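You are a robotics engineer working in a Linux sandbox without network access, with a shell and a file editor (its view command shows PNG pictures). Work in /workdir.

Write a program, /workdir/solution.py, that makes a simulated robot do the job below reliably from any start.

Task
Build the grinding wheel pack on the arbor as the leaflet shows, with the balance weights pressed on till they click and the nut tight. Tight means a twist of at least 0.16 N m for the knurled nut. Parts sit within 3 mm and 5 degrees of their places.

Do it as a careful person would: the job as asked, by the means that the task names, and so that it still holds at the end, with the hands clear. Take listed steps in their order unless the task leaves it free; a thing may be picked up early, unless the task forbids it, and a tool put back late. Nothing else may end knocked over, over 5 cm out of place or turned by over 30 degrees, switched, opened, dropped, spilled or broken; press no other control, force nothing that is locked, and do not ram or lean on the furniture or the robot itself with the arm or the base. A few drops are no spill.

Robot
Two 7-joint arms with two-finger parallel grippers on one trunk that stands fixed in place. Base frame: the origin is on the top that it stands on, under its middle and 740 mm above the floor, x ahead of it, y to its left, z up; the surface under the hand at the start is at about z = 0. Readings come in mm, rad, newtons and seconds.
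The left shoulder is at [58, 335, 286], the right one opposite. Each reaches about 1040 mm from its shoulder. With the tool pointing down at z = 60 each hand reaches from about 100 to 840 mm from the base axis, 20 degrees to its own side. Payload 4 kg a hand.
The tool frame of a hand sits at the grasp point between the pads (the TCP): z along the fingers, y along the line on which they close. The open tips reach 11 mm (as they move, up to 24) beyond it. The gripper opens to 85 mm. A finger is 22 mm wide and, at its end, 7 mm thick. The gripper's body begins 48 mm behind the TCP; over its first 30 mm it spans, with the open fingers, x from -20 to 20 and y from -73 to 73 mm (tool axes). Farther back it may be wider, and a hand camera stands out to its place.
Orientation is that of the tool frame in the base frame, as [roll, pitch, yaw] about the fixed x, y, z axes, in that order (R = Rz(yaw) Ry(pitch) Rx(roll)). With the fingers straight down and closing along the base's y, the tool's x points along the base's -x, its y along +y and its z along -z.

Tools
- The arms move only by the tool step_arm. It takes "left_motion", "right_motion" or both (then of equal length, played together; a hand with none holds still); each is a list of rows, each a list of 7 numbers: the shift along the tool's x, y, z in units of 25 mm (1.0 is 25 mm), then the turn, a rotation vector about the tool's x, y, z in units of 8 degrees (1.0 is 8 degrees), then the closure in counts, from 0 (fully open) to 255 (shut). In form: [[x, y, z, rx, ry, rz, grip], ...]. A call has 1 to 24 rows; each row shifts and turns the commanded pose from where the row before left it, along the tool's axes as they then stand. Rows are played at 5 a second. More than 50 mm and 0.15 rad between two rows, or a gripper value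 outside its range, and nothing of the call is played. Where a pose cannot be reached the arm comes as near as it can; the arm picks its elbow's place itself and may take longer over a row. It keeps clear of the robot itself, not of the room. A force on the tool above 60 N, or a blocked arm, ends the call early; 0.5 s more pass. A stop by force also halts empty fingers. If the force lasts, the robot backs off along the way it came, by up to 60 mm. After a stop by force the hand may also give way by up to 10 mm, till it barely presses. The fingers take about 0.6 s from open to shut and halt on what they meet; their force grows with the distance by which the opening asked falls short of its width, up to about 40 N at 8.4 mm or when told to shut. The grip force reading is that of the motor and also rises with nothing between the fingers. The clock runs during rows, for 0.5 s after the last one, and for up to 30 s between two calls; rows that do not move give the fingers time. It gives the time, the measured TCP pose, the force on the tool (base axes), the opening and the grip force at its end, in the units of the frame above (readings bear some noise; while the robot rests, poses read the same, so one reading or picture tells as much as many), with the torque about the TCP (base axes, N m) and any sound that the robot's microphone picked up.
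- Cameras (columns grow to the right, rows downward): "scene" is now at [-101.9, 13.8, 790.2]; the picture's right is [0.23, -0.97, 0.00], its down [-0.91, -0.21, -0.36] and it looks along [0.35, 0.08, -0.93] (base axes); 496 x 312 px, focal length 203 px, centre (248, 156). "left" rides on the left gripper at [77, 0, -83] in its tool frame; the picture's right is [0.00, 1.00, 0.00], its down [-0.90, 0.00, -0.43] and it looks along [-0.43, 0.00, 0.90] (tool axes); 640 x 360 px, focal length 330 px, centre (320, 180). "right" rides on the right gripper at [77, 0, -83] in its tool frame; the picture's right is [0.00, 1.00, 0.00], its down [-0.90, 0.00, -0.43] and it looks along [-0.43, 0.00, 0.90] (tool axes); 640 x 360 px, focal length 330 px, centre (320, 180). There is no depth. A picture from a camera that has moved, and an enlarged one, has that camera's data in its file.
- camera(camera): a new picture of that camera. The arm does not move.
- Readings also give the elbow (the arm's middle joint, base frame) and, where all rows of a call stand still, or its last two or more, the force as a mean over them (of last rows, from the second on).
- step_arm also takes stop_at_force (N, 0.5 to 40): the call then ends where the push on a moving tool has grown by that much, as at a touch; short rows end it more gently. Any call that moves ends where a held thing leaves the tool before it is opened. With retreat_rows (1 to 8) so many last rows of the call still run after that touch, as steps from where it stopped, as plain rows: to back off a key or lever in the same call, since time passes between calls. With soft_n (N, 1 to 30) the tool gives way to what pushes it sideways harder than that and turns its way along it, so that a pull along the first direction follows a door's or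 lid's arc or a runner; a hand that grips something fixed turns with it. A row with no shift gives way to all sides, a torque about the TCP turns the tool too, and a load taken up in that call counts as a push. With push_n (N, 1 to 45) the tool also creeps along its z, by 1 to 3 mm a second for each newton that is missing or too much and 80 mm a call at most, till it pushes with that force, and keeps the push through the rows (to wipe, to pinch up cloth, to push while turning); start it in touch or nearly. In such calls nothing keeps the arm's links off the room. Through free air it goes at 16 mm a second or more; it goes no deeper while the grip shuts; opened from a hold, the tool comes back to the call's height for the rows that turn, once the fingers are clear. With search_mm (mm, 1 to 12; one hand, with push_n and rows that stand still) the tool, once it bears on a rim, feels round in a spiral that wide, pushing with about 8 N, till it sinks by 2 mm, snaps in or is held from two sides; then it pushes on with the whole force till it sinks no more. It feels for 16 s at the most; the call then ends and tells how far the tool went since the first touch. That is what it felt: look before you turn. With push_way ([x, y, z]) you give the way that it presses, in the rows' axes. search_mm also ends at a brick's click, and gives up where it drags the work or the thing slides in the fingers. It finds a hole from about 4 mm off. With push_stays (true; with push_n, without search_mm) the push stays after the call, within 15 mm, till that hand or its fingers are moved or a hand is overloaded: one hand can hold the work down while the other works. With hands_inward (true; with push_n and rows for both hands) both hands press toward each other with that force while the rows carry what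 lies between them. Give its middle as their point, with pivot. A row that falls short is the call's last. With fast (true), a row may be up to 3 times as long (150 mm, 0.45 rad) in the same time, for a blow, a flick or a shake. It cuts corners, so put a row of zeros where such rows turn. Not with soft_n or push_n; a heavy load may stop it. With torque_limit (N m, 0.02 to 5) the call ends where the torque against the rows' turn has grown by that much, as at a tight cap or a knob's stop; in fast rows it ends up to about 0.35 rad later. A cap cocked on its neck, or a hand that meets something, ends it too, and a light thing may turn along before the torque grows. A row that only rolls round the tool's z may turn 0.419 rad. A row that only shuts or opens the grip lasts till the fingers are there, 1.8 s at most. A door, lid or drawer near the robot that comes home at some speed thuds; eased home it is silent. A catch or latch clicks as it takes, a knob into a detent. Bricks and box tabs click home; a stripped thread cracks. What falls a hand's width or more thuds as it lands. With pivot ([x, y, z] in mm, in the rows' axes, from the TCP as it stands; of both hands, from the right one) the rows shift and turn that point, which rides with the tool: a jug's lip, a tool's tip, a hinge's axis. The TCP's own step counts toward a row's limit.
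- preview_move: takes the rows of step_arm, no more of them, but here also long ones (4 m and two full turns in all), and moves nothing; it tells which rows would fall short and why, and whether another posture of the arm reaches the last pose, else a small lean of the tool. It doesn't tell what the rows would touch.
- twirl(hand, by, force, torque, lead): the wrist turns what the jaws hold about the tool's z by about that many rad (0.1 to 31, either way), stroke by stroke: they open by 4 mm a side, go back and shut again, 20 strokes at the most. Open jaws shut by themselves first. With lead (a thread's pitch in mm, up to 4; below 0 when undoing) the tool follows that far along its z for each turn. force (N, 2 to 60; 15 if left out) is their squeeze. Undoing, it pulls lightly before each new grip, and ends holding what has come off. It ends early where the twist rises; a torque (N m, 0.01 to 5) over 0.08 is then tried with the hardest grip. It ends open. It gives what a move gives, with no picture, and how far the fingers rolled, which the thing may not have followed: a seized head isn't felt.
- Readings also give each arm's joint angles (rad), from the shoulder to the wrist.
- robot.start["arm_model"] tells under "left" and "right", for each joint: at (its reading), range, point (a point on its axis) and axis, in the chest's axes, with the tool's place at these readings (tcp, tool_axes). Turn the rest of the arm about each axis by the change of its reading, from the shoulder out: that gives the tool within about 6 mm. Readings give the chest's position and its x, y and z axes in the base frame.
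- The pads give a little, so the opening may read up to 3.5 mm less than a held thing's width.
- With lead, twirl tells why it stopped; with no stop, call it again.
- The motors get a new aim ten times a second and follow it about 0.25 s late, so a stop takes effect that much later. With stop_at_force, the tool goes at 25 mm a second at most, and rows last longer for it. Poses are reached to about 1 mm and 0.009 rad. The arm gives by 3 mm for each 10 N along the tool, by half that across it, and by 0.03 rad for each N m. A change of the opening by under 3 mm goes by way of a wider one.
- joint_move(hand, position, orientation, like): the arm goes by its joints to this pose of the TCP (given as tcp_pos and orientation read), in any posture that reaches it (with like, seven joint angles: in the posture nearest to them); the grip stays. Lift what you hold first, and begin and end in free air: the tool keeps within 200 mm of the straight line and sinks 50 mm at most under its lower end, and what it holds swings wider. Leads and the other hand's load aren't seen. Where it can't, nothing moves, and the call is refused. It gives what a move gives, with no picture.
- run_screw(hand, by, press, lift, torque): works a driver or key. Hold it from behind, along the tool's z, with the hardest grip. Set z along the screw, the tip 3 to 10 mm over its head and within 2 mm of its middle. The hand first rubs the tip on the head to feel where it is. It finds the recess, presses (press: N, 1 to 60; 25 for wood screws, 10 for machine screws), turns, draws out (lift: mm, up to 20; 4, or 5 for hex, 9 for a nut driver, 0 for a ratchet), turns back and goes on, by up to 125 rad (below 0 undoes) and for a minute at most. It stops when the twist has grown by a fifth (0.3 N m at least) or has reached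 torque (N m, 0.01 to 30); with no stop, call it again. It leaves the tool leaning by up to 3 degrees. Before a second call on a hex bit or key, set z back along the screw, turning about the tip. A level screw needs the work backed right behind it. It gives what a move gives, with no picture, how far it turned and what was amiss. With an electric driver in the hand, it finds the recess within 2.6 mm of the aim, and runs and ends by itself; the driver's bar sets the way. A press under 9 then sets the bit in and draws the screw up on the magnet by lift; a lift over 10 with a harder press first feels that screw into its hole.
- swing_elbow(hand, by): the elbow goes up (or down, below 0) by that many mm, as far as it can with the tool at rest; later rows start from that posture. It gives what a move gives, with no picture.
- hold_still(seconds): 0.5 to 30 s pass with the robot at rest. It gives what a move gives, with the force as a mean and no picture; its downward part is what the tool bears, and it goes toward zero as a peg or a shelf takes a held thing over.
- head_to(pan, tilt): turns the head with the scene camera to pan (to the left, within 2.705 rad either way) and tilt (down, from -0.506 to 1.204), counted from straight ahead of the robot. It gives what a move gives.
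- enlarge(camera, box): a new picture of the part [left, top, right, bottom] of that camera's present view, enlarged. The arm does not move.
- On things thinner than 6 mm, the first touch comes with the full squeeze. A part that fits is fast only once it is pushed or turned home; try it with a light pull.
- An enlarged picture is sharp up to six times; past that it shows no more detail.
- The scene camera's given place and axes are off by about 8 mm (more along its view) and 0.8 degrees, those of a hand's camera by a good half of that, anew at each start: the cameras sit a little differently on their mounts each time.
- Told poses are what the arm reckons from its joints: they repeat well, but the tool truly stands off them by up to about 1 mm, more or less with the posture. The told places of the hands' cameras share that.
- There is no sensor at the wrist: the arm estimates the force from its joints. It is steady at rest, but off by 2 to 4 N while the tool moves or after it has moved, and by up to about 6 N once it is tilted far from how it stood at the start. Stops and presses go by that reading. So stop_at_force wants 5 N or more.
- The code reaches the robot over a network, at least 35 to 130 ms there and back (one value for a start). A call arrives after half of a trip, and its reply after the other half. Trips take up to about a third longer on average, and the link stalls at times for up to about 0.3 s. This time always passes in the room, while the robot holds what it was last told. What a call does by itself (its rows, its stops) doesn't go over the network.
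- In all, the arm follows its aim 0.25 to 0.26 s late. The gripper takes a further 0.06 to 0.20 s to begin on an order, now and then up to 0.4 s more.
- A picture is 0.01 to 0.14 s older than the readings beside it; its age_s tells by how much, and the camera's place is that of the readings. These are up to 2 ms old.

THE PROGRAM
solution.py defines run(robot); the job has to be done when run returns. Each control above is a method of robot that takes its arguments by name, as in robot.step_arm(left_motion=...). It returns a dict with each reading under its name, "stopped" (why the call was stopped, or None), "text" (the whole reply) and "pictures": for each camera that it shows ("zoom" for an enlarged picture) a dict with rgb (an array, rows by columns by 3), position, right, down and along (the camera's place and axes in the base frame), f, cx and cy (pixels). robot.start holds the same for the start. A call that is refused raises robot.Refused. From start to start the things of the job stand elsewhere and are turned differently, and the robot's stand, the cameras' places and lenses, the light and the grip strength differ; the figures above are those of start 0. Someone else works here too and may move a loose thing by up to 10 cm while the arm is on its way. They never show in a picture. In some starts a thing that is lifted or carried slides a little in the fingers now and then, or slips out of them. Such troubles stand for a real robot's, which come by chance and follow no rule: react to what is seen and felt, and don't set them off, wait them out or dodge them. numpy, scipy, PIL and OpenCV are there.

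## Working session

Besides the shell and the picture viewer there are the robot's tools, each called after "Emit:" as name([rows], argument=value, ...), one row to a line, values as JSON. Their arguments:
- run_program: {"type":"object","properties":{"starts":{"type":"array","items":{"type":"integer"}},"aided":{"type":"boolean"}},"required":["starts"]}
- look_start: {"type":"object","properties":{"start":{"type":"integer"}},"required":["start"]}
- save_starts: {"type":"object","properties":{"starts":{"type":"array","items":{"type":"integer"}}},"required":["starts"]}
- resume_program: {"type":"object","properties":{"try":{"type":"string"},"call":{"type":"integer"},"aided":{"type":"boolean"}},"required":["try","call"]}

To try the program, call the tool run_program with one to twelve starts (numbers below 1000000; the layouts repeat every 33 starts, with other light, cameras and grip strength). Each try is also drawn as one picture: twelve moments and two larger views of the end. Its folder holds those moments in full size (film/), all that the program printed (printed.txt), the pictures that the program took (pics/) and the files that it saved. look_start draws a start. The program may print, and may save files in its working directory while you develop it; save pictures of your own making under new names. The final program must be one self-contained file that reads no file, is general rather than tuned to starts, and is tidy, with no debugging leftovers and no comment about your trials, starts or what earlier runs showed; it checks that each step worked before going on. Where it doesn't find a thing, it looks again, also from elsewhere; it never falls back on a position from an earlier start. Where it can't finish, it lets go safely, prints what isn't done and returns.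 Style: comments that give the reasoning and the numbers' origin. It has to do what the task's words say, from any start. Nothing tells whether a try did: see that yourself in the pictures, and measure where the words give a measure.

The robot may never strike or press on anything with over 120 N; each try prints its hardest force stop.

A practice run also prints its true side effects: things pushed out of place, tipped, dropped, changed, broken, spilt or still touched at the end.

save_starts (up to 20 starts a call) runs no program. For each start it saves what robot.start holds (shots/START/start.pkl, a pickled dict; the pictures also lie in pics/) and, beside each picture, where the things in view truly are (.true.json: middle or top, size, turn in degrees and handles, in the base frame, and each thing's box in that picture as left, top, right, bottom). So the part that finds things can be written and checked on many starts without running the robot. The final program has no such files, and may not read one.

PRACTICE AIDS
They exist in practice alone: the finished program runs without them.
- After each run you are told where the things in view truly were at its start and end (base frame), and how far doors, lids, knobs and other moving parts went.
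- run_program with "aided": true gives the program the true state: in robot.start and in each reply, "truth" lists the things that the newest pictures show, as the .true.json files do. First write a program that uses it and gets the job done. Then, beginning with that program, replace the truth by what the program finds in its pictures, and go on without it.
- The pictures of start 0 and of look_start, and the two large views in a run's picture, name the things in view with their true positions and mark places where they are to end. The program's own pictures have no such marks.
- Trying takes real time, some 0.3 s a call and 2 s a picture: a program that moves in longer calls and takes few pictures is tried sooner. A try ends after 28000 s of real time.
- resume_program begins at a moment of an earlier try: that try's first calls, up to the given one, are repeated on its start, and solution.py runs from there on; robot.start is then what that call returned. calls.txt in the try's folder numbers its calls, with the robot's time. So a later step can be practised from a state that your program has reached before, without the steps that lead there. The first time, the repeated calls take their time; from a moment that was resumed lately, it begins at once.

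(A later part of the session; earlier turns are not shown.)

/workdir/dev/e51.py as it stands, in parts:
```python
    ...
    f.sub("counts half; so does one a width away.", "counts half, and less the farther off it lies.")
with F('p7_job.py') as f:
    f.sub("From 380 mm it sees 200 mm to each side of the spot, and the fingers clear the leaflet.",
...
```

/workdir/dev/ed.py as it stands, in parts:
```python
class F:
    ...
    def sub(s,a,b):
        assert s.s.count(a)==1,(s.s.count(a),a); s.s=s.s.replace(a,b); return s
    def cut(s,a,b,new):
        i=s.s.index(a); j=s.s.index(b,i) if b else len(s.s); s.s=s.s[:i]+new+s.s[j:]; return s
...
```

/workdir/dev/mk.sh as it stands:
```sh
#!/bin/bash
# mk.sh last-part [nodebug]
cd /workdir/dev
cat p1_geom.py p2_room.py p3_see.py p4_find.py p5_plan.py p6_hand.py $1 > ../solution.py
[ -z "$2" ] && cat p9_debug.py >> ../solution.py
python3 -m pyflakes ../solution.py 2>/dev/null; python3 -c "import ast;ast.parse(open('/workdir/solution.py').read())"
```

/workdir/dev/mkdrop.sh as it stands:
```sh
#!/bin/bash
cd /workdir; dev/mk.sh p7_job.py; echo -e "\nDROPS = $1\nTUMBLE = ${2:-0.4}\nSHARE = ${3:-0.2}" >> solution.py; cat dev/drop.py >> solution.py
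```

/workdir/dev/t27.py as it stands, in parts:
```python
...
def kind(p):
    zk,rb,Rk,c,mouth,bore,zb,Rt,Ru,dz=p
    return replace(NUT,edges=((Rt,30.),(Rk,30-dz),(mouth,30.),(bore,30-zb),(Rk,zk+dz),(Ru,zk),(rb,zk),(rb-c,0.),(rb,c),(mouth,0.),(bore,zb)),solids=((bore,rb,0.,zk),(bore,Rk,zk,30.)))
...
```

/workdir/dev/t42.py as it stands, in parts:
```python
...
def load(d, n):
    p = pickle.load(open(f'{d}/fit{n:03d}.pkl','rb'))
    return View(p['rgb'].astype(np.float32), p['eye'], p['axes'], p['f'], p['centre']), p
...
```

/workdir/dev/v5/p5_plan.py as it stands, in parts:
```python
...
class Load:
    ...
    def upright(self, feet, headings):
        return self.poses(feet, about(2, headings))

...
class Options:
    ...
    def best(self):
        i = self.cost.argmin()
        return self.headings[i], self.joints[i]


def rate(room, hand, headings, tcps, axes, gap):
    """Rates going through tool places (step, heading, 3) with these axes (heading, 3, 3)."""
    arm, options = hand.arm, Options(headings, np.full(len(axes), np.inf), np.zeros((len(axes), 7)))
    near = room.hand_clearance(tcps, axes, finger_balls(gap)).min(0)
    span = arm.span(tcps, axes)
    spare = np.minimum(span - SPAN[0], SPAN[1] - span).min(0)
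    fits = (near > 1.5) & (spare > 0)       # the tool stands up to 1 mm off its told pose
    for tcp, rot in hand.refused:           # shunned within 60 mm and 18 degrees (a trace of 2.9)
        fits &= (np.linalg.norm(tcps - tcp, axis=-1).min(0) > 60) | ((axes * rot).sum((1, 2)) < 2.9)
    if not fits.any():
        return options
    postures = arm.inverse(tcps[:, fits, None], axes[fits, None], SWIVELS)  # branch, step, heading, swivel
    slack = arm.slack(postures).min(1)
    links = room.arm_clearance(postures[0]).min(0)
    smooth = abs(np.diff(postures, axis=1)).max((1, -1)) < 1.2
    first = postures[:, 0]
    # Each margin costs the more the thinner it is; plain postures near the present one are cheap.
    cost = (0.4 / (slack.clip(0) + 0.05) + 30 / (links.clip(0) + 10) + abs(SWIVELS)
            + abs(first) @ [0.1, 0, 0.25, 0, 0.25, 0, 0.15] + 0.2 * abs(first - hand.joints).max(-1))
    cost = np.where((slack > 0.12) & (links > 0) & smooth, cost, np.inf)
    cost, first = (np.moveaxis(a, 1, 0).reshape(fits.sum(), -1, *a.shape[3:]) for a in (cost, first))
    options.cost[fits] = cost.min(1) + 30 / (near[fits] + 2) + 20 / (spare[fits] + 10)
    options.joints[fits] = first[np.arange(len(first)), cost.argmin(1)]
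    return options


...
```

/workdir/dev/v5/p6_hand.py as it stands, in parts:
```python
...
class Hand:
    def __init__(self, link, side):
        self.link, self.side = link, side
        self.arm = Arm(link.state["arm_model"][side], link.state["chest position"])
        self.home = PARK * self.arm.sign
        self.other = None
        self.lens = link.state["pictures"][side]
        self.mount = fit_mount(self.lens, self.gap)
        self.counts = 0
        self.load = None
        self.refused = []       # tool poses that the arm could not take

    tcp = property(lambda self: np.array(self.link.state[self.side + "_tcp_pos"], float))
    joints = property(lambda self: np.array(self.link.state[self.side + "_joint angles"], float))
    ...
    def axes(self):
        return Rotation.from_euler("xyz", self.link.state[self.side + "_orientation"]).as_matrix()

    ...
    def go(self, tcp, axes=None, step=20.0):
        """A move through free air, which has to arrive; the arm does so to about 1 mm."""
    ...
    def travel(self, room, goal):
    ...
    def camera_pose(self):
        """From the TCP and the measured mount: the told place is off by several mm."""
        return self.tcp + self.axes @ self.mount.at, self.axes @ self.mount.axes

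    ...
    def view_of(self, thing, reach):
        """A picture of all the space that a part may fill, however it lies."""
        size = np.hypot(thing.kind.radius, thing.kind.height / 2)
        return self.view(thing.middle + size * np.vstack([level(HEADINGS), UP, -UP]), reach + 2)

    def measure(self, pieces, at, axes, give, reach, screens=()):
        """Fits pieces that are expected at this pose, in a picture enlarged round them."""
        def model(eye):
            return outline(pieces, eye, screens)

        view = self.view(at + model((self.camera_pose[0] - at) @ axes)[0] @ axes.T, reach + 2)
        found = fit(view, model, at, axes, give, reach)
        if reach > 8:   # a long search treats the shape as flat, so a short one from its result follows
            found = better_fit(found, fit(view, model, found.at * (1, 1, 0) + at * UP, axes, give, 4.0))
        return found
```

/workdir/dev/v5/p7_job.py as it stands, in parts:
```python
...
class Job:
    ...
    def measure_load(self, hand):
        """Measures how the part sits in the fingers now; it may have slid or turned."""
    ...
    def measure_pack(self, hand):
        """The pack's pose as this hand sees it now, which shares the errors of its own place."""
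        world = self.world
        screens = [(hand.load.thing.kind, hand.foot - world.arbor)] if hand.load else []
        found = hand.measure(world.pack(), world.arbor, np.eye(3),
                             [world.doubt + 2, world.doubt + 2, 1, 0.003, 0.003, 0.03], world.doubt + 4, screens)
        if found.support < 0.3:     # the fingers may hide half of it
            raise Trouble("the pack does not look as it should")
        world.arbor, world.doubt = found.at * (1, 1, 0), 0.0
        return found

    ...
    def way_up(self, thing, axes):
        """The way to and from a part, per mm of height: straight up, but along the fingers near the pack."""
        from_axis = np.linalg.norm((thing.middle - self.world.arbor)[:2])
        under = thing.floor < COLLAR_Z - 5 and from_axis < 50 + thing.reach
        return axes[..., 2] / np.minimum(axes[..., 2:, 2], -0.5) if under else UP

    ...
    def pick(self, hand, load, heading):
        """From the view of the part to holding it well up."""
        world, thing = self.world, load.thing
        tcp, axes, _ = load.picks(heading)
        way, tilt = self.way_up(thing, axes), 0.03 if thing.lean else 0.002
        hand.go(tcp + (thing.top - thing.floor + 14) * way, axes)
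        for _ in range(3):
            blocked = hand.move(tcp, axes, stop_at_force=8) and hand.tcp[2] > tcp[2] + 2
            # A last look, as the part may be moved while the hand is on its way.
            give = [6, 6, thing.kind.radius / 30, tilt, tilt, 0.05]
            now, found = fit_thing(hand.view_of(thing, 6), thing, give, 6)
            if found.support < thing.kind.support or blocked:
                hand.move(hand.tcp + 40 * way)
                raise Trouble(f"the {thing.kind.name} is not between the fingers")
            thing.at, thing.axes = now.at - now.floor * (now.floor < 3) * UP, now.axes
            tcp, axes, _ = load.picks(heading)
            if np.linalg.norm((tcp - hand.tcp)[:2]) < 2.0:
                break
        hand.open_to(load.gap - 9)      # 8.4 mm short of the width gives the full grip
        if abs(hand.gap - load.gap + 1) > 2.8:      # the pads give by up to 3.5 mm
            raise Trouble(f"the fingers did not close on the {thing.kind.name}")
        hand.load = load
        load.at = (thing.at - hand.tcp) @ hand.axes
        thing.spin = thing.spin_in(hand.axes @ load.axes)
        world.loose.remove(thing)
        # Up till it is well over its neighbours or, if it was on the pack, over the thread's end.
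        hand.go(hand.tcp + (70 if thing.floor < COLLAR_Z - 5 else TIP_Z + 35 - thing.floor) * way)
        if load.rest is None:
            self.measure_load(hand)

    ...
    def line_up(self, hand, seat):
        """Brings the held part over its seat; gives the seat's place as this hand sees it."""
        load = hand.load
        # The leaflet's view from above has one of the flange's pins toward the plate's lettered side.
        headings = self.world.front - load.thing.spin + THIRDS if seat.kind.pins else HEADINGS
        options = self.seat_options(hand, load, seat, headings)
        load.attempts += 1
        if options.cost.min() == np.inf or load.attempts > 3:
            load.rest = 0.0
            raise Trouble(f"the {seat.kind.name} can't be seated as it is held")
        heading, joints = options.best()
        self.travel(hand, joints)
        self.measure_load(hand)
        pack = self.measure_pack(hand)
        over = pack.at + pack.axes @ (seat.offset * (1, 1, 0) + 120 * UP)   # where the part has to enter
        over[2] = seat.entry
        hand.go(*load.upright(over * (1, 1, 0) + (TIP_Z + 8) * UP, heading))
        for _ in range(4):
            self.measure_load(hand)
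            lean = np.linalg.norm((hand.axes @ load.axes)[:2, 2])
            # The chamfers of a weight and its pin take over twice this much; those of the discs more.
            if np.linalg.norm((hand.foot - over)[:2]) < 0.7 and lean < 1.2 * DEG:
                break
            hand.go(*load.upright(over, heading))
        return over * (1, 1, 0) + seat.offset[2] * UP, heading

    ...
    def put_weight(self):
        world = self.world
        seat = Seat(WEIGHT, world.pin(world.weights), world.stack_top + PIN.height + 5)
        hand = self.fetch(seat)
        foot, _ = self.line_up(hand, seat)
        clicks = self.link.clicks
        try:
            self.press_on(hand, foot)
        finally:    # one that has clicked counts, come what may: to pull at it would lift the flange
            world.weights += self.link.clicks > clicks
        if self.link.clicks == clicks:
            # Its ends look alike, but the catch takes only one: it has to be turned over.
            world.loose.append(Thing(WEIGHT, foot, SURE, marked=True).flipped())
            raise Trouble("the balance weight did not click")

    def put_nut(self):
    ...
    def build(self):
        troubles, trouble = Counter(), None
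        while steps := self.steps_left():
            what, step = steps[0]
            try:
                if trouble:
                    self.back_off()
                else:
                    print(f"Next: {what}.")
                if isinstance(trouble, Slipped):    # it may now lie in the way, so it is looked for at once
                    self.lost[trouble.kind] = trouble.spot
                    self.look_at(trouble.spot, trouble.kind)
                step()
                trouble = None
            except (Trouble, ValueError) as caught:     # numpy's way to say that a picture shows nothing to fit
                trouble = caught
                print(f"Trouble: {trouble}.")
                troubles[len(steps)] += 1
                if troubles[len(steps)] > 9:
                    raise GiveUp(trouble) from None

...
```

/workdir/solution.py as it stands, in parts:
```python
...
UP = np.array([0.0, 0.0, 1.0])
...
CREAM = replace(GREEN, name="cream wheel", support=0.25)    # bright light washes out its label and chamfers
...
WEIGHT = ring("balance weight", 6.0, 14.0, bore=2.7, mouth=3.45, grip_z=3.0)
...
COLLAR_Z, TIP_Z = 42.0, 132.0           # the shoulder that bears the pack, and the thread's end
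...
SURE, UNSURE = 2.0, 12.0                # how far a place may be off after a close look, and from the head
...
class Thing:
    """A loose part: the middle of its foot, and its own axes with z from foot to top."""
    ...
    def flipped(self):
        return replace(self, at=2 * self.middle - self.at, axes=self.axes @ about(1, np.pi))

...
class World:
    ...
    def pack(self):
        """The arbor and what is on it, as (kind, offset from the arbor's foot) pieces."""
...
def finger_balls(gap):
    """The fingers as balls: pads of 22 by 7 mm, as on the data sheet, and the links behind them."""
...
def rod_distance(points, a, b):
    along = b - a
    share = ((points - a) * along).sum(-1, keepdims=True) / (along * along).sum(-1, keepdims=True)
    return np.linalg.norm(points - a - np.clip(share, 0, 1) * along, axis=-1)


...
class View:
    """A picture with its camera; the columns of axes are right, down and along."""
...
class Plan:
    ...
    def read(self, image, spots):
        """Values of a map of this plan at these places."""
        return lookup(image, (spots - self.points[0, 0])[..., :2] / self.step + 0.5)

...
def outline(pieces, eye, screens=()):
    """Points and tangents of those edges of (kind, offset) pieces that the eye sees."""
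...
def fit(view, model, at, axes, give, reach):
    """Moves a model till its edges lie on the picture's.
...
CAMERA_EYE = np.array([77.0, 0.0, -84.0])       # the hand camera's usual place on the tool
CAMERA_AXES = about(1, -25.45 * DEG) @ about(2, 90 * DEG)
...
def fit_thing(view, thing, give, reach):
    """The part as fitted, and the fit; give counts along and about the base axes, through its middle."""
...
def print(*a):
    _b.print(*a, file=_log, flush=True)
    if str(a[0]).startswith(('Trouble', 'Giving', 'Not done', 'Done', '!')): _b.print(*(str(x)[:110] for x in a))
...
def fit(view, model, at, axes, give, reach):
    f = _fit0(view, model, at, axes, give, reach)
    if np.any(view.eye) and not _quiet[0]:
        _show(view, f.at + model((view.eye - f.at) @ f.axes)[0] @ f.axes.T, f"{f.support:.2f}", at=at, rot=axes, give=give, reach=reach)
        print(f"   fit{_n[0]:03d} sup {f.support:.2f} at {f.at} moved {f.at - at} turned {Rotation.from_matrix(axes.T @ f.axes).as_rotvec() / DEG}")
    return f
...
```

```bash
cd /workdir/dev && cat > e52.py <<'E'
from ed import F
with F('p6_hand.py') as f:
    f.cut('''    def measure(self, pieces, at, axes, give, reach, screens=()):''', '''        found = fit(view, model, at, axes, give, reach)
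''', '''    def sees(self, points):
        """Which of the points the fingers leave in the camera's view."""
        balls = finger_balls(self.gap)
        middles = self.tcp + balls[:, None, :3] @ self.axes.T
        return (rod_distance(middles, self.camera_pose[0], points) > balls[:, 3:]).all(0)

    def measure(self, pieces, at, axes, give, reach, screens=(), past_fingers=False):
        """Fits pieces that are expected at this pose, in a picture enlarged round them."""
        def model(eye):
            points, tangents = outline(pieces, eye, screens)
            seen = self.sees(at + points @ axes.T) if past_fingers else slice(None)
            return points[seen], tangents[seen]

        view = self.view(at + outline(pieces, (self.camera_pose[0] - at) @ axes, screens)[0] @ axes.T, reach + 2)
''')
with F('p7_job.py') as f:
    f.sub('''        screens = [(hand.load.thing.kind, hand.foot - world.arbor)] if hand.load else []
        found = hand.measure(world.pack(), world.arbor, np.eye(3),
                             [world.doubt + 2, world.doubt + 2, 1, 0.003, 0.003, 0.03], world.doubt + 4, screens)
        if found.support < 0.3:     # the fingers may hide half of it
''', '''        give = [world.doubt + 2, world.doubt + 2, 1, 0.003, 0.003, 0.03]    # it stands square on the table
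        screens = [(hand.load.thing.kind, hand.foot - world.arbor)]
        found = hand.measure(world.pack(), world.arbor, np.eye(3), give, world.doubt + 4, screens, past_fingers=True)
        if found.support < CREAM.support:       # the least of its parts
''')
    f.sub('''"""The pack's pose as this hand sees it now, which shares the errors of its own place."""''',
          '''"""The pack's pose as this hand sees it past its load, which shares the errors of its own place."""''')
    f.sub('''        way, tilt = self.way_up(thing, axes), 0.03 if thing.lean else 0.002
''', '''        way, on_pack = self.way_up(thing, axes), thing.floor > COLLAR_Z - 5
        # Its height and lean are known well only if it stands on the table or the plate.
        rise, tilt = 1.0 if on_pack else thing.kind.radius / 30, 0.03 if thing.lean else 0.002
''')
    f.sub('''            give = [6, 6, thing.kind.radius / 30, tilt, tilt, 0.05]
            now, found = fit_thing(hand.view_of(thing, 6), thing, give, 6)
''', '''            now, found = fit_thing(hand.view_of(thing, 6), thing, [6, 6, rise, tilt, tilt, 0.05], 6)
''')
    f.sub('''(70 if thing.floor < COLLAR_Z - 5 else TIP_Z + 35 - thing.floor)''', '''(TIP_Z + 35 - thing.floor if on_pack else 70)''')
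    f.sub('''            # Its ends look alike, but the catch takes only one: it has to be turned over.
            world.loose.append(Thing(WEIGHT, foot, SURE, marked=True).flipped())
''', '''            # Its ends look alike, but the catch takes only one: it has to be turned over.
            # Till then it rests on the catch, a good millimetre over its seat.
            world.loose.append(Thing(WEIGHT, foot + UP, SURE, marked=True).flipped())
''')
    f.sub("if found.support < CREAM.support:       # the least of its parts", "if found.support < 0.3:     # a wrong fit finds less, and a cream wheel on top not much more")
    f.sub('''        found = hand.measure(world.pack(), world.arbor, np.eye(3), give, world.doubt + 4, screens, past_fingers=True)
''', '''        found = hand.measure(world.pack(), world.arbor, np.eye(3), give, world.doubt + 4, screens,
                             past_fingers=True)
''')
E
PYTHONPATH=. python3 e52.py && cd .. && dev/mk.sh p7_job.py && grep -n "measure_pack" solution.py && awk '{ if (length($0)>115) print FNR": "length($0) }' solution.py | head -3; python3 - <<'E'
import numpy as np
src=open('/workdir/solution.py').read().split('# ---- development only')[0]
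exec(src)
class H:
    gap=12.; tcp=np.zeros(3); axes=np.eye(3); camera_pose=(CAMERA_EYE,CAMERA_AXES)
print(Hand.sees(H, np.array([[0,0,20.],[-10,12,30],[30,0,50],[-10,-12,30]])))
E
```

```text
1572:    def measure_pack(self, hand):
1747:        pack = self.measure_pack(hand)
1965: 122
1968: 152
1972: 136
[ True False  True False]
```

```bash
cd /workdir/dev && python3 - <<'E'
from ed import F
with F('p7_job.py') as f:
    f.sub("# a wrong fit finds less, and a cream wheel on top not much more", "# a wrong fit finds less; with the pale cream wheel on top, half is usual")
E
cd .. && dev/mkdrop.sh "{'flip':2}"
```

```text
(no output)
```

Emit:
run_program(starts=[125,141,145,157])

```text
start 125: the program ran to its end; ended at 346 s after 319 calls; force stops 0; side effects: none; picture: runs/038_start125/film.png
truly, at the start (base frame, mm): back flange middle [644.0, -77.0, 5.0], turned -173.0 degrees; abrasive wheel middle [341.0, 78.0, 7.0], turned 51.0 degrees; spacer ring middle [484.0, -122.0, 5.0], turned -85.0 degrees; abrasive wheel middle [130.0, -181.0, 7.0], turned -48.0 degrees; spacer ring middle [568.0, -124.0, 5.0], turned -119.0 degrees; abrasive wheel middle [257.0, -95.0, 7.0], turned -75.0 degrees; balance flange middle [641.0, 101.0, 9.0], turned 58.0 degrees; balance weight middle [527.0, 67.0, 7.0], turned -4.0 degrees; balance weight middle [353.0, -12.0, 7.0], turned 145.0 degrees; balance weight middle [725.0, -48.0, 7.0], turned -164.0 degrees; knurled nut middle [411.0, -140.0, 15.0], turned -123.0 degrees; leaflet middle [503.0, 275.0, 133.0], turned -4.0 degrees
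truly, at the end (base frame, mm): back flange middle [480.0, -19.0, 47.0], turned -143.0 degrees; abrasive wheel middle [480.0, -20.0, 58.0], turned 21.0 degrees; spacer ring middle [480.0, -20.0, 91.0], turned 6.0 degrees; abrasive wheel middle [480.0, -20.0, 80.0], turned -168.0 degrees; spacer ring middle [480.0, -20.0, 69.0], turned -104.0 degrees; abrasive wheel middle [480.0, -20.0, 102.0], turned -134.0 degrees; balance flange middle [480.0, -20.0, 117.0], turned 0.0 degrees; balance weight middle [527.0, 67.0, 7.0], turned -4.0 degrees; balance weight middle [353.0, -12.0, 7.0], turned 145.0 degrees; balance weight middle [725.0, -48.0, 7.0], turned -164.0 degrees; knurled nut middle [411.0, -140.0, 15.0], turned -123.0 degrees
! flipping a weight on purpose
Trouble: the balance weight is not between the fingers.
Trouble: the balance weight is not between the fingers.
Trouble: the balance weight is not between the fingers.
Trouble: the balance weight is not between the fingers.
Trouble: the balance weight is not between the fingers.
Trouble: the balance weight is not between the fingers.
Trouble: the balance weight is not between the fingers.
Trouble: the balance weight is not between the fingers.
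Trouble: the balance weight is not between the fingers.
Trouble: the balance weight is not between the fingers.
Giving up: the balance weight is not between the fingers.
Not done: press on a balance weight; press on a balance weight; press on a balance weight; put on the knurled

start 141: the program ran to its end; ended at 1058 s after 681 calls; force stops 0; side effects: none; picture: runs/038_start141/film.png
truly, at the start (base frame, mm): back flange middle [134.0, -266.0, 5.0], turned -174.0 degrees; abrasive wheel middle [270.0, -18.0, 7.0], turned -42.0 degrees; spacer ring middle [183.0, 2.0, 5.0], turned 25.0 degrees; abrasive wheel middle [383.0, -102.0, 7.0], turned -52.0 degrees; spacer ring middle [178.0, -92.0, 5.0], turned -178.0 degrees; abrasive wheel middle [90.0, -62.0, 7.0], turned -173.0 degrees; balance flange middle [409.0, -199.0, 9.0], turned 177.0 degrees; knurled nut middle [261.0, 109.0, 15.0], turned 22.0 degrees; leaflet middle [572.0, -45.0, 133.0], turned -88.0 degrees
truly, at the end (base frame, mm): abrasive wheel middle [280.0, -130.0, 58.0], turned -11.0 degrees; abrasive wheel middle [280.0, -130.0, 80.0], turned -36.0 degrees; abrasive wheel middle [280.0, -130.0, 102.0], turned -66.0 degrees; balance flange middle [280.0, -130.0, 117.0], turned 151.0 degrees; balance weight middle [257.0, -131.0, 125.0], turned -9.0 degrees; balance weight middle [291.0, -110.0, 125.0], turned 173.0 degrees; balance weight middle [292.0, -150.0, 125.0], turned 48.0 degrees; knurled nut middle [280.0, -130.0, 134.0], turned 13.0 degrees
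! flipping a weight on purpose
! flipping a weight on purpose
Trouble: the balance weight slipped out of the fingers.
Trouble: the balance weight slipped out of the fingers.
Trouble: the balance weight did not click.
Trouble: the balance weight slipped out of the fingers.
Trouble: the balance weight did not click.
Done: the pack is built and its nut is tight.

start 145: the program ran to its end; ended at 671 s after 357 calls; force stops 0; side effects: none; picture: runs/038_start145/film.png
truly, at the start (base frame, mm): back flange middle [382.0, -233.0, 5.0], turned 173.0 degrees; abrasive wheel middle [592.0, -12.0, 7.0], turned 159.0 degrees; spacer ring middle [442.0, -105.0, 5.0], turned -180.0 degrees; abrasive wheel middle [154.0, 103.0, 7.0], turned 100.0 degrees; spacer ring middle [667.0, -75.0, 5.0], turned 14.0 degrees; abrasive wheel middle [399.0, 58.0, 7.0], turned 37.0 degrees; balance flange middle [468.0, -204.0, 9.0], turned -99.0 degrees; balance weight middle [741.0, 139.0, 7.0], turned 27.0 degrees; balance weight middle [780.0, -89.0, 7.0], turned -133.0 degrees; balance weight middle [506.0, 66.0, 7.0], turned 124.0 degrees; knurled nut middle [307.0, -27.0, 15.0], turned 81.0 degrees; leaflet middle [441.0, 291.0, 133.0], turned 4.0 degrees
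truly, at the end (base frame, mm): abrasive wheel middle [480.0, -20.0, 58.0], turned 159.0 degrees; abrasive wheel middle [480.0, -20.0, 80.0], turned -170.0 degrees; abrasive wheel middle [480.0, -20.0, 102.0], turned 52.0 degrees; balance flange middle [480.0, -20.0, 117.0], turned -120.0 degrees; balance weight middle [500.0, -9.0, 125.0], turned 15.0 degrees; balance weight middle [460.0, -8.0, 125.0], turned -134.0 degrees; balance weight middle [479.0, -43.0, 125.0], turned 124.0 degrees; knurled nut middle [480.0, -20.0, 134.0], turned 58.0 degrees
! flipping a weight on purpose
! flipping a weight on purpose
Done: the pack is built and its nut is tight.

start 157: the program ran to its end; ended at 726 s after 403 calls; force stops 0; side effects: none; picture: runs/038_start157/film.png
truly, at the start (base frame, mm): back flange middle [399.0, 82.0, 5.0], turned -140.0 degrees; abrasive wheel middle [328.0, -345.0, 7.0], turned 53.0 degrees; spacer ring middle [54.0, 84.0, 5.0], turned -126.0 degrees; abrasive wheel middle [346.0, -125.0, 7.0], turned 20.0 degrees; spacer ring middle [284.0, -466.0, 5.0], turned -16.0 degrees; abrasive wheel middle [119.0, -184.0, 7.0], turned 146.0 degrees; balance flange middle [258.0, -552.0, 9.0], turned 57.0 degrees; knurled nut middle [61.0, -105.0, 15.0], turned -40.0 degrees; leaflet middle [518.0, -213.0, 133.0], turned -88.0 degrees
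truly, at the end (base frame, mm): back flange middle [230.0, -180.0, 47.0], turned -155.0 degrees; abrasive wheel middle [230.0, -180.0, 58.0], turned 23.0 degrees; abrasive wheel middle [230.0, -180.0, 80.0], turned -25.0 degrees; abrasive wheel middle [230.0, -180.0, 102.0], turned 145.0 degrees; balance flange middle [230.0, -180.0, 117.0], turned 30.0 degrees; balance weight middle [207.0, -180.0, 125.0], turned 20.0 degrees; balance weight middle [242.0, -200.0, 125.0], turned 6.0 degrees; knurled nut middle [230.0, -180.0, 134.0], turned 43.0 degrees
! flipping a weight on purpose
! flipping a weight on purpose
Done: the pack is built and its nut is tight.
```

```bash
cd /workdir && awk '/! flipping/{p=1} p' runs/038_start125/log.txt | cut -c1-200 | head -36
```

```text
! flipping a weight on purpose
   plan right balance weight* mid [725.59 -49.19   7.  ] floor 0.0 lean 180 head 0 spin -0 tilt 145 cost 2.5 phi 210 rest 90 gap 12.0 14.0 
  #197 245.4 joint_move r  [717.4, -50.9, 128.1] F[-0.5, 2.7, -2.4] T-0.2 gap 26.0/0.1  dq 0.01
  #198 247.1 joint_move r  [683.4, -24.7, 100.6] F[0.6, 2.5, -0.6] T-0.13 gap 26.0/0.0  dq 0.02
  #199 247.9 step_arm r  [683.6, -24.9, 101.0] F[0.4, 2.6, -0.6] T-0.19 gap 26.0/0.1  
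   pose070 sup 0.89 n 42 balance weight* mid [728.68 -49.47   7.  ] floor 0.0 lean 180 head 0 spin -0 from [725.59 -49.19   7.  ] reach 18
   pose071 sup 0.89 n 42 balance weight* mid [728.65 -49.42   7.  ] floor 0.0 lean 180 head 0 spin -0 from [728.68 -49.47   7.  ] reach 4
   plan right balance weight* mid [728.65 -49.42   7.  ] floor 0.0 lean 180 head 0 spin -0 tilt 145 cost -2.7 phi 210 rest 90 gap 12.0 14.0 ready
  #203 249.4 step_arm r  [717.7, -43.6, 55.4] F[-0.3, 3.1, -1.7] T-0.29 gap 26.0/0.1  
  #204 251.1 step_arm r {'stop_at_force': 8} [716.9, -41.8, 27.3] F[-1.8, 3.2, 2.5] T-0.14 gap 26.0/0.0  
   fit072 sup 0.36 at [731.65 -51.48   7.07] moved [ 3.01 -2.06  0.07] turned [-0.32  0.19  0.  ]
  #206 252.0 step_arm r {'stop_at_force': 8} [719.7, -43.8, 27.3] F[-1.6, 4.5, 2.0] T-0.3 gap 26.0/0.0  
   fit073 sup 0.31 at [730.8  -51.03   7.11] moved [-0.85  0.45  0.07] turned [-0.47 -0.65  0.02]
  #208 253.2 step_arm r  [719.6, -45.4, 64.5] F[-0.9, 2.9, -2.1] T-0.24 gap 26.0/0.1  
Trouble: the balance weight is not between the fingers.
  #209 254.2 step_arm r  [719.8, -44.9, 64.8] F[-1.4, 2.9, -1.3] T-0.21 gap 40.1/0.2  
  #210 255.5 step_arm r  [720.0, -44.8, 100.6] F[0.6, 0.8, -1.5] T-0.17 gap 40.1/0.2  
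   plan right balance weight* mid [731.65 -51.48   7.04] floor 0.0 lean 180 head -120 spin -0 tilt 145 cost -2.6 phi 210 rest 90 gap 12.0 14.0 ready
  #211 256.5 joint_move r  [689.9, -26.7, 101.4] F[0.2, 0.9, -0.8] T0.0 gap 40.1/0.0  dq 0.01
  #212 257.6 step_arm r  [690.0, -27.3, 101.2] F[0.2, 1.4, -1.2] T0.0 gap 26.0/0.0  
   pose074 sup 0.86 n 42 balance weight* mid [728.65 -49.34   7.  ] floor 0.0 lean 180 head 0 spin -0 from [731.65 -51.48   7.04] reach 18
   pose075 sup 0.90 n 42 balance weight* mid [728.65 -49.33   7.  ] floor 0.0 lean 180 head 0 spin -0 from [728.65 -49.34   7.  ] reach 4
   plan right balance weight* mid [728.65 -49.33   7.  ] floor 0.0 lean 180 head 0 spin -0 tilt 145 cost -2.7 phi 210 rest 90 gap 12.0 14.0 ready
  #216 259.3 step_arm r  [717.8, -42.3, 55.4] F[0.2, 3.4, -0.2] T-0.28 gap 26.0/0.1  
  #217 261.0 step_arm r {'stop_at_force': 8} [716.8, -42.2, 27.3] F[0.7, 3.6, 0.7] T-0.17 gap 26.0/0.7  
   fit076 sup 0.26 at [731.   -51.16   7.24] moved [ 2.35 -1.84  0.24] turned [ 0.03  0.26 -0.  ]
  #219 262.2 step_arm r  [716.5, -43.3, 65.5] F[0.0, 3.1, -2.4] T-0.28 gap 26.0/0.0  
Trouble: the balance weight is not between the fingers.
  #220 263.4 step_arm r  [716.7, -42.5, 65.6] F[-0.1, 3.0, -2.3] T-0.2 gap 40.1/0.1  
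  #221 264.7 step_arm r  [716.2, -43.5, 100.2] F[1.2, 2.7, -2.0] T-0.18 gap 40.1/0.0  
   plan right balance weight* mid [728.65 -49.33   7.  ] floor 0.0 lean 180 head 0 spin -0 tilt 145 cost -2.7 phi 210 rest 90 gap 12.0 14.0 ready
  #222 265.7 joint_move r  [687.1, -25.2, 101.2] F[-0.6, 2.3, -0.8] T-0.13 gap 40.1/0.1  dq 0.01
  #223 266.7 step_arm r  [687.0, -25.0, 101.3] F[-0.8, 1.7, -0.8] T-0.03 gap 26.0/0.1  
   pose077 sup 0.87 n 43 balance weight* mid [729.   -49.69   7.  ] floor 0.0 lean 180 head 0 spin -0 from [728.65 -49.33   7.  ] reach 18
   pose078 sup 0.84 n 42 balance weight* mid [728.97 -49.66   7.  ] floor 0.0 lean 180 head 0 spin -0 from [729.   -49.69   7.  ] reach 4
   plan right balance weight* mid [728.97 -49.66   7.  ] floor 0.0 lean 180 head 0 spin -0 tilt 145 cost -2.7 phi 210 rest 90 gap 12.0 14.0 ready
```

```bash
cd /workdir/dev && cat > e53.py <<'E'
from ed import F
with F('p5_plan.py') as f:
    f.cut('''    fits = (near > 1.5) & (spare > 0)''', '''    if not fits.any():''', '''
    def count(poses):
        """How many of these tool poses lie within 60 mm and 18 degrees (a trace of 2.9) of each way."""
        return sum((np.linalg.norm(tcps - tcp, axis=-1).min(0) < 60) & ((axes * rot).sum((1, 2)) > 2.9)
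                   for tcp, rot in poses)

    fits = (near > 1.5) & (spare > 0) & (count(hand.refused) == 0)      # the tool may stand 1 mm off its pose
''')
    f.sub('''    options.joints[fits] = first[np.arange(len(first)), cost.argmin(1)]
''', '''    options.cost += 6 * np.maximum(count(hand.tried) - 1, 0)    # one failure may be chance; after two, try another way
    options.joints[fits] = first[np.arange(len(first)), cost.argmin(1)]
''')
    f.sub('''    options.cost += 6 * np.maximum(count(hand.tried) - 1, 0)    # one failure may be chance; after two, try another way
''', '''    # One failure may be chance; after two, another way is worth its cost.
    options.cost += 6 * np.maximum(count(hand.tried) - 1, 0)
''')
with F('p6_hand.py') as f:
    f.sub('''        self.refused = []       # tool poses that the arm could not take
''', '''        self.refused = []       # tool poses that the arm could not take
        self.tried = []         # those of each pick and seating in the present step
''')
with F('p7_job.py') as f:
    f.sub('''            # Till then it rests on the catch, a good millimetre over its seat.
            world.loose.append(Thing(WEIGHT, foot + UP, SURE, marked=True).flipped())
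''', '''            world.loose.append(Thing(WEIGHT, foot, SURE, marked=True).flipped())
''')
    f.cut('''        way, on_pack = self.way_up(thing, axes), thing.floor > COLLAR_Z - 5''', '''        hand.go(tcp + (thing.top''', '''        way, tilt = self.way_up(thing, axes), 0.03 if thing.lean else 0.002
        hand.tried.append((tcp, axes))
''')
    f.sub('''            now, found = fit_thing(hand.view_of(thing, 6), thing, [6, 6, rise, tilt, tilt, 0.05], 6)
''', '''            view = hand.view_of(thing, 6)
            now, found = fit_thing(view, thing, [6, 6, thing.kind.radius / 30, tilt, tilt, 0.05], 6)
            if found.support < 0.65:    # in a flat view it tells that the hand's height may be a good 1 mm off
                now, found = max((now, found), fit_thing(view, thing, [6, 6, 1.5, tilt, tilt, 0.05], 6),
                                 key=lambda entry: entry[1].support)
''')
    f.sub('''(TIP_Z + 35 - thing.floor if on_pack else 70)''', '''(70 if thing.floor < COLLAR_Z - 5 else TIP_Z + 35 - thing.floor)''')
    f.sub('''        heading, joints = options.best()
        self.travel(hand, joints)
        self.measure_load(hand)
''', '''        heading, joints = options.best()
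        hand.tried.append(load.upright(self.world.arbor + seat.offset, heading))
        self.travel(hand, joints)
        self.measure_load(hand)
''')
    f.sub('''                step()
                trouble = None
''', '''                step()
                trouble = None
                for hand in self.hands:
                    hand.tried.clear()
''')
E
PYTHONPATH=. python3 e53.py && cd .. && dev/mk.sh p7_job.py && cat > dev/t43.py <<'E'
import sys, re, pickle, glob, os
import numpy as np
src = open('solution.py').read().split('# ---- development only')[0]
exec(src)
np.set_printoptions(precision=2, suppress=True)
def load(d, n):
    p = pickle.load(open(f'{d}/fit{n:03d}.pkl','rb'))
    return View(p['rgb'].astype(np.float32), p['eye'], p['axes'], p['f'], p['centre']), p
d='runs/038_start125'
for n in range(72,110):
    if not os.path.exists(f'{d}/fit{n:03d}.pkl'): continue
    v,p = load(d,n)
    if 'give' not in p: continue
    th = Thing(WEIGHT, p['at']-7*UP).flipped()
    g = list(p['give']); g[2]=1.5
    t,f = fit_thing(v, th, g, 6); print(n, '%.2f'%f.support, t.middle, 'eye', v.eye)
E
python3 dev/t43.py; grep "world" runs/038_start125/log.txt; grep -A1 "stop_at_force': 8" runs/038_start125/log.txt | grep fit | head -8 | cut -c1-120
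```

```text
72 0.81 [726.75 -48.77   8.91] eye [621.96  14.41  45.7 ]
73 0.59 [727.86 -49.46   8.27] eye [624.71  12.1   46.37]
76 0.81 [726.6  -48.67   8.92] eye [621.82  13.94  45.7 ]
79 0.80 [726.74 -48.68   8.84] eye [621.84  13.14  46.48]
82 0.81 [726.53 -48.97   8.96] eye [622.1   13.76  46.46]
85 0.81 [726.78 -48.72   8.88] eye [622.07  12.88  45.93]
88 0.86 [727.04 -49.03   8.8 ] eye [621.95  13.55  46.04]
91 0.82 [726.54 -48.69   8.92] eye [621.67  13.58  46.26]
94 0.84 [726.62 -48.68   8.92] eye [622.    13.77  45.58]
95 0.64 [728.54 -50.01   7.9 ] eye [624.05  12.78  45.94]
98 0.85 [726.7  -48.77   8.83] eye [621.15  13.59  45.16]
99 0.83 [726.93 -48.76   8.84] eye [624.03  12.63  47.9 ]
102 0.82 [726.67 -48.59   8.98] eye [622.12  13.85  46.58]
103 0.44 [728.8  -50.22   7.83] eye [623.8   11.52  44.93]
   world [479.06 -20.04   0.  ] front 270.0 leaflet [503.62 275.79   1.51] mounts [np.float64(0.94), np.float64(0.89)]
   fit007 sup 0.89 at [644.84 -78.39   4.96] moved [-0.44  0.34  0.46] turned [-0.01  0.   -0.  ]
   fit017 sup 0.95 at [341.86  77.72   7.11] moved [-0.59 -0.39  0.61] turned [-0.01  0.   -0.  ]
   fit025 sup 0.52 at [ 568.69 -125.27    4.52] moved [0.01 0.11 0.02] turned [-0.01 -0.   -0.  ]
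   fit035 sup 0.90 at [ 131.96 -180.32    6.18] moved [ 0.42 -0.13 -0.32] turned [ 0.01 -0.01  0.  ]
   fit046 sup 0.57 at [ 484.06 -122.31    4.5 ] moved [-0.16  0.2   0.  ] turned [-0.01  0.    0.  ]
   fit054 sup 0.76 at [258.6  -95.39   6.42] moved [-0.21 -0.32 -0.08] turned [-0.    0.02  0.  ]
   fit062 sup 0.82 at [641.99  99.59   5.86] moved [-0.61 -0.32  0.86] turned [ 0.02 -0.02  0.1 ]
   fit072 sup 0.36 at [731.65 -51.48   7.07] moved [ 3.01 -2.06  0.07] turned [-0.32  0.19  0.  ]
```

```bash
cd /workdir && dev/mkdrop.sh "{'flip':1}"
```

```text
(no output)
```

Emit:
run_program(starts=[125,146,160,170])

```text
start 125: the program ran to its end; ended at 823 s after 505 calls; force stops 0; side effects: none; picture: runs/039_start125/film.png
truly, at the start (base frame, mm): back flange middle [644.0, -77.0, 5.0], turned -173.0 degrees; abrasive wheel middle [341.0, 78.0, 7.0], turned 51.0 degrees; spacer ring middle [484.0, -122.0, 5.0], turned -85.0 degrees; abrasive wheel middle [130.0, -181.0, 7.0], turned -48.0 degrees; spacer ring middle [568.0, -124.0, 5.0], turned -119.0 degrees; abrasive wheel middle [257.0, -95.0, 7.0], turned -75.0 degrees; balance flange middle [641.0, 101.0, 9.0], turned 58.0 degrees; balance weight middle [527.0, 67.0, 7.0], turned -4.0 degrees; balance weight middle [353.0, -12.0, 7.0], turned 145.0 degrees; balance weight middle [725.0, -48.0, 7.0], turned -164.0 degrees; knurled nut middle [411.0, -140.0, 15.0], turned -123.0 degrees; leaflet middle [503.0, 275.0, 133.0], turned -4.0 degrees
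truly, at the end (base frame, mm): abrasive wheel middle [480.0, -20.0, 58.0], turned 21.0 degrees; abrasive wheel middle [480.0, -20.0, 80.0], turned 144.0 degrees; abrasive wheel middle [480.0, -20.0, 102.0], turned -134.0 degrees; balance flange middle [480.0, -20.0, 117.0], turned 0.0 degrees; balance weight middle [480.0, -43.0, 125.0], turned -67.0 degrees; balance weight middle [460.0, -8.0, 125.0], turned 96.0 degrees; balance weight middle [500.0, -8.0, 125.0], turned 101.0 degrees; knurled nut middle [480.0, -20.0, 134.0], turned -96.0 degrees
Trouble: the pink wheel is not between the fingers.
! flipping a weight on purpose
Trouble: the balance weight did not click.
Trouble: the balance weight slipped out of the fingers.
Trouble: the knurled nut slipped out of the fingers.
Done: the pack is built and its nut is tight.

start 146: the program ran to its end; ended at 601 s after 510 calls; force stops 0; side effects: none; picture: runs/039_start146/film.png
truly, at the start (base frame, mm): back flange middle [135.0, 48.0, 5.0], turned 117.0 degrees; abrasive wheel middle [348.0, -148.0, 7.0], turned -37.0 degrees; spacer ring middle [170.0, -55.0, 5.0], turned 14.0 degrees; abrasive wheel middle [39.0, 124.0, 7.0], turned -100.0 degrees; spacer ring middle [141.0, -131.0, 5.0], turned -141.0 degrees; abrasive wheel middle [263.0, 144.0, 7.0], turned 28.0 degrees; balance flange middle [177.0, -352.0, 9.0], turned -55.0 degrees; balance weight middle [227.0, -278.0, 7.0], turned -6.0 degrees; balance weight middle [270.0, -300.0, 7.0], turned -158.0 degrees; balance weight middle [256.0, -371.0, 7.0], turned -109.0 degrees; knurled nut middle [305.0, -26.0, 15.0], turned 124.0 degrees; leaflet middle [538.0, -259.0, 133.0], turned -87.0 degrees
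truly, at the end (base frame, mm): abrasive wheel middle [230.0, -180.0, 58.0], turned -52.0 degrees; abrasive wheel middle [230.0, -180.0, 80.0], turned -144.0 degrees; abrasive wheel middle [230.0, -180.0, 102.0], turned 69.0 degrees; balance flange middle [230.0, -180.0, 117.0], turned 30.0 degrees; balance weight middle [241.0, -200.0, 125.0], turned -36.0 degrees; balance weight middle [207.0, -180.0, 125.0], turned -142.0 degrees; balance weight middle [205.0, -209.0, 19.0], turned 78.0 degrees; knurled nut middle [305.0, -26.0, 15.0], turned 124.0 degrees
Trouble: the spacer ring slipped out of the fingers.
Trouble: the spacer ring slipped out of the fingers.
! flipping a weight on purpose
Trouble: the balance weight did not click.
Trouble: the balance weight slipped out of the fingers.
Trouble: joint_move was refused: it found no way there; nothing moved.
Trouble: joint_move was refused: it found no way there; nothing moved.
Giving up: no hand can get at the balance weight.
Not done: press on a balance weight; put on the knurled nut; tighten the knurled nut.

start 160: the program ran to its end; ended at 765 s after 447 calls; force stops 0; side effects: none; picture: runs/039_start160/film.png
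truly, at the start (base frame, mm): back flange middle [513.0, -252.0, 5.0], turned -151.0 degrees; abrasive wheel middle [464.0, 32.0, 7.0], turned -3.0 degrees; spacer ring middle [327.0, -173.0, 5.0], turned 18.0 degrees; abrasive wheel middle [224.0, -12.0, 7.0], turned 155.0 degrees; spacer ring middle [929.0, -26.0, 5.0], turned 31.0 degrees; abrasive wheel middle [539.0, -123.0, 7.0], turned -114.0 degrees; balance flange middle [659.0, -110.0, 9.0], turned 22.0 degrees; balance weight middle [637.0, 104.0, 7.0], turned -99.0 degrees; balance weight middle [675.0, 101.0, 7.0], turned 84.0 degrees; knurled nut middle [444.0, -65.0, 15.0], turned 46.0 degrees; leaflet middle [464.0, 263.0, 133.0], turned -5.0 degrees
truly, at the end (base frame, mm): abrasive wheel middle [580.0, -20.0, 58.0], turned 26.0 degrees; abrasive wheel middle [580.0, -20.0, 80.0], turned -116.0 degrees; abrasive wheel middle [580.0, -20.0, 102.0], turned -164.0 degrees; balance flange middle [580.0, -20.0, 117.0], turned -1.0 degrees; balance weight middle [580.0, -43.0, 125.0], turned 156.0 degrees; balance weight middle [561.0, -8.0, 125.0], turned 56.0 degrees; balance weight middle [600.0, -9.0, 125.0], turned 162.0 degrees; knurled nut middle [580.0, -20.0, 134.0], turned 6.0 degrees
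! flipping a weight on purpose
Trouble: the balance weight did not click.
Trouble: the balance weight missed its pin.
Trouble: the balance weight missed its pin.
Done: the pack is built and its nut is tight.

start 170: the program ran to its end; ended at 749 s after 418 calls; force stops 0; side effects: none; picture: runs/039_start170/film.png
truly, at the start (base frame, mm): back flange middle [357.0, -186.0, 5.0], turned -162.0 degrees; abrasive wheel middle [398.0, -361.0, 7.0], turned -169.0 degrees; spacer ring middle [249.0, -138.0, 5.0], turned -131.0 degrees; abrasive wheel middle [277.0, 104.0, 7.0], turned 68.0 degrees; spacer ring middle [164.0, -374.0, 5.0], turned 60.0 degrees; abrasive wheel middle [251.0, -10.0, 7.0], turned 81.0 degrees; balance flange middle [392.0, -524.0, 9.0], turned -8.0 degrees; knurled nut middle [387.0, -15.0, 15.0], turned -118.0 degrees; leaflet middle [572.0, -251.0, 133.0], turned -87.0 degrees
truly, at the end (base frame, mm): abrasive wheel middle [280.0, -280.0, 58.0], turned 176.0 degrees; abrasive wheel middle [280.0, -280.0, 80.0], turned 128.0 degrees; abrasive wheel middle [280.0, -280.0, 102.0], turned 127.0 degrees; balance flange middle [280.0, -280.0, 117.0], turned -89.0 degrees; balance weight middle [291.0, -260.0, 125.0], turned -11.0 degrees; balance weight middle [292.0, -300.0, 125.0], turned -36.0 degrees; balance weight middle [257.0, -280.0, 125.0], turned -120.0 degrees; knurled nut middle [280.0, -280.0, 134.0], turned -109.0 degrees
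! flipping a weight on purpose
Trouble: the balance weight did not click.
Done: the pack is built and its nut is tight.
```

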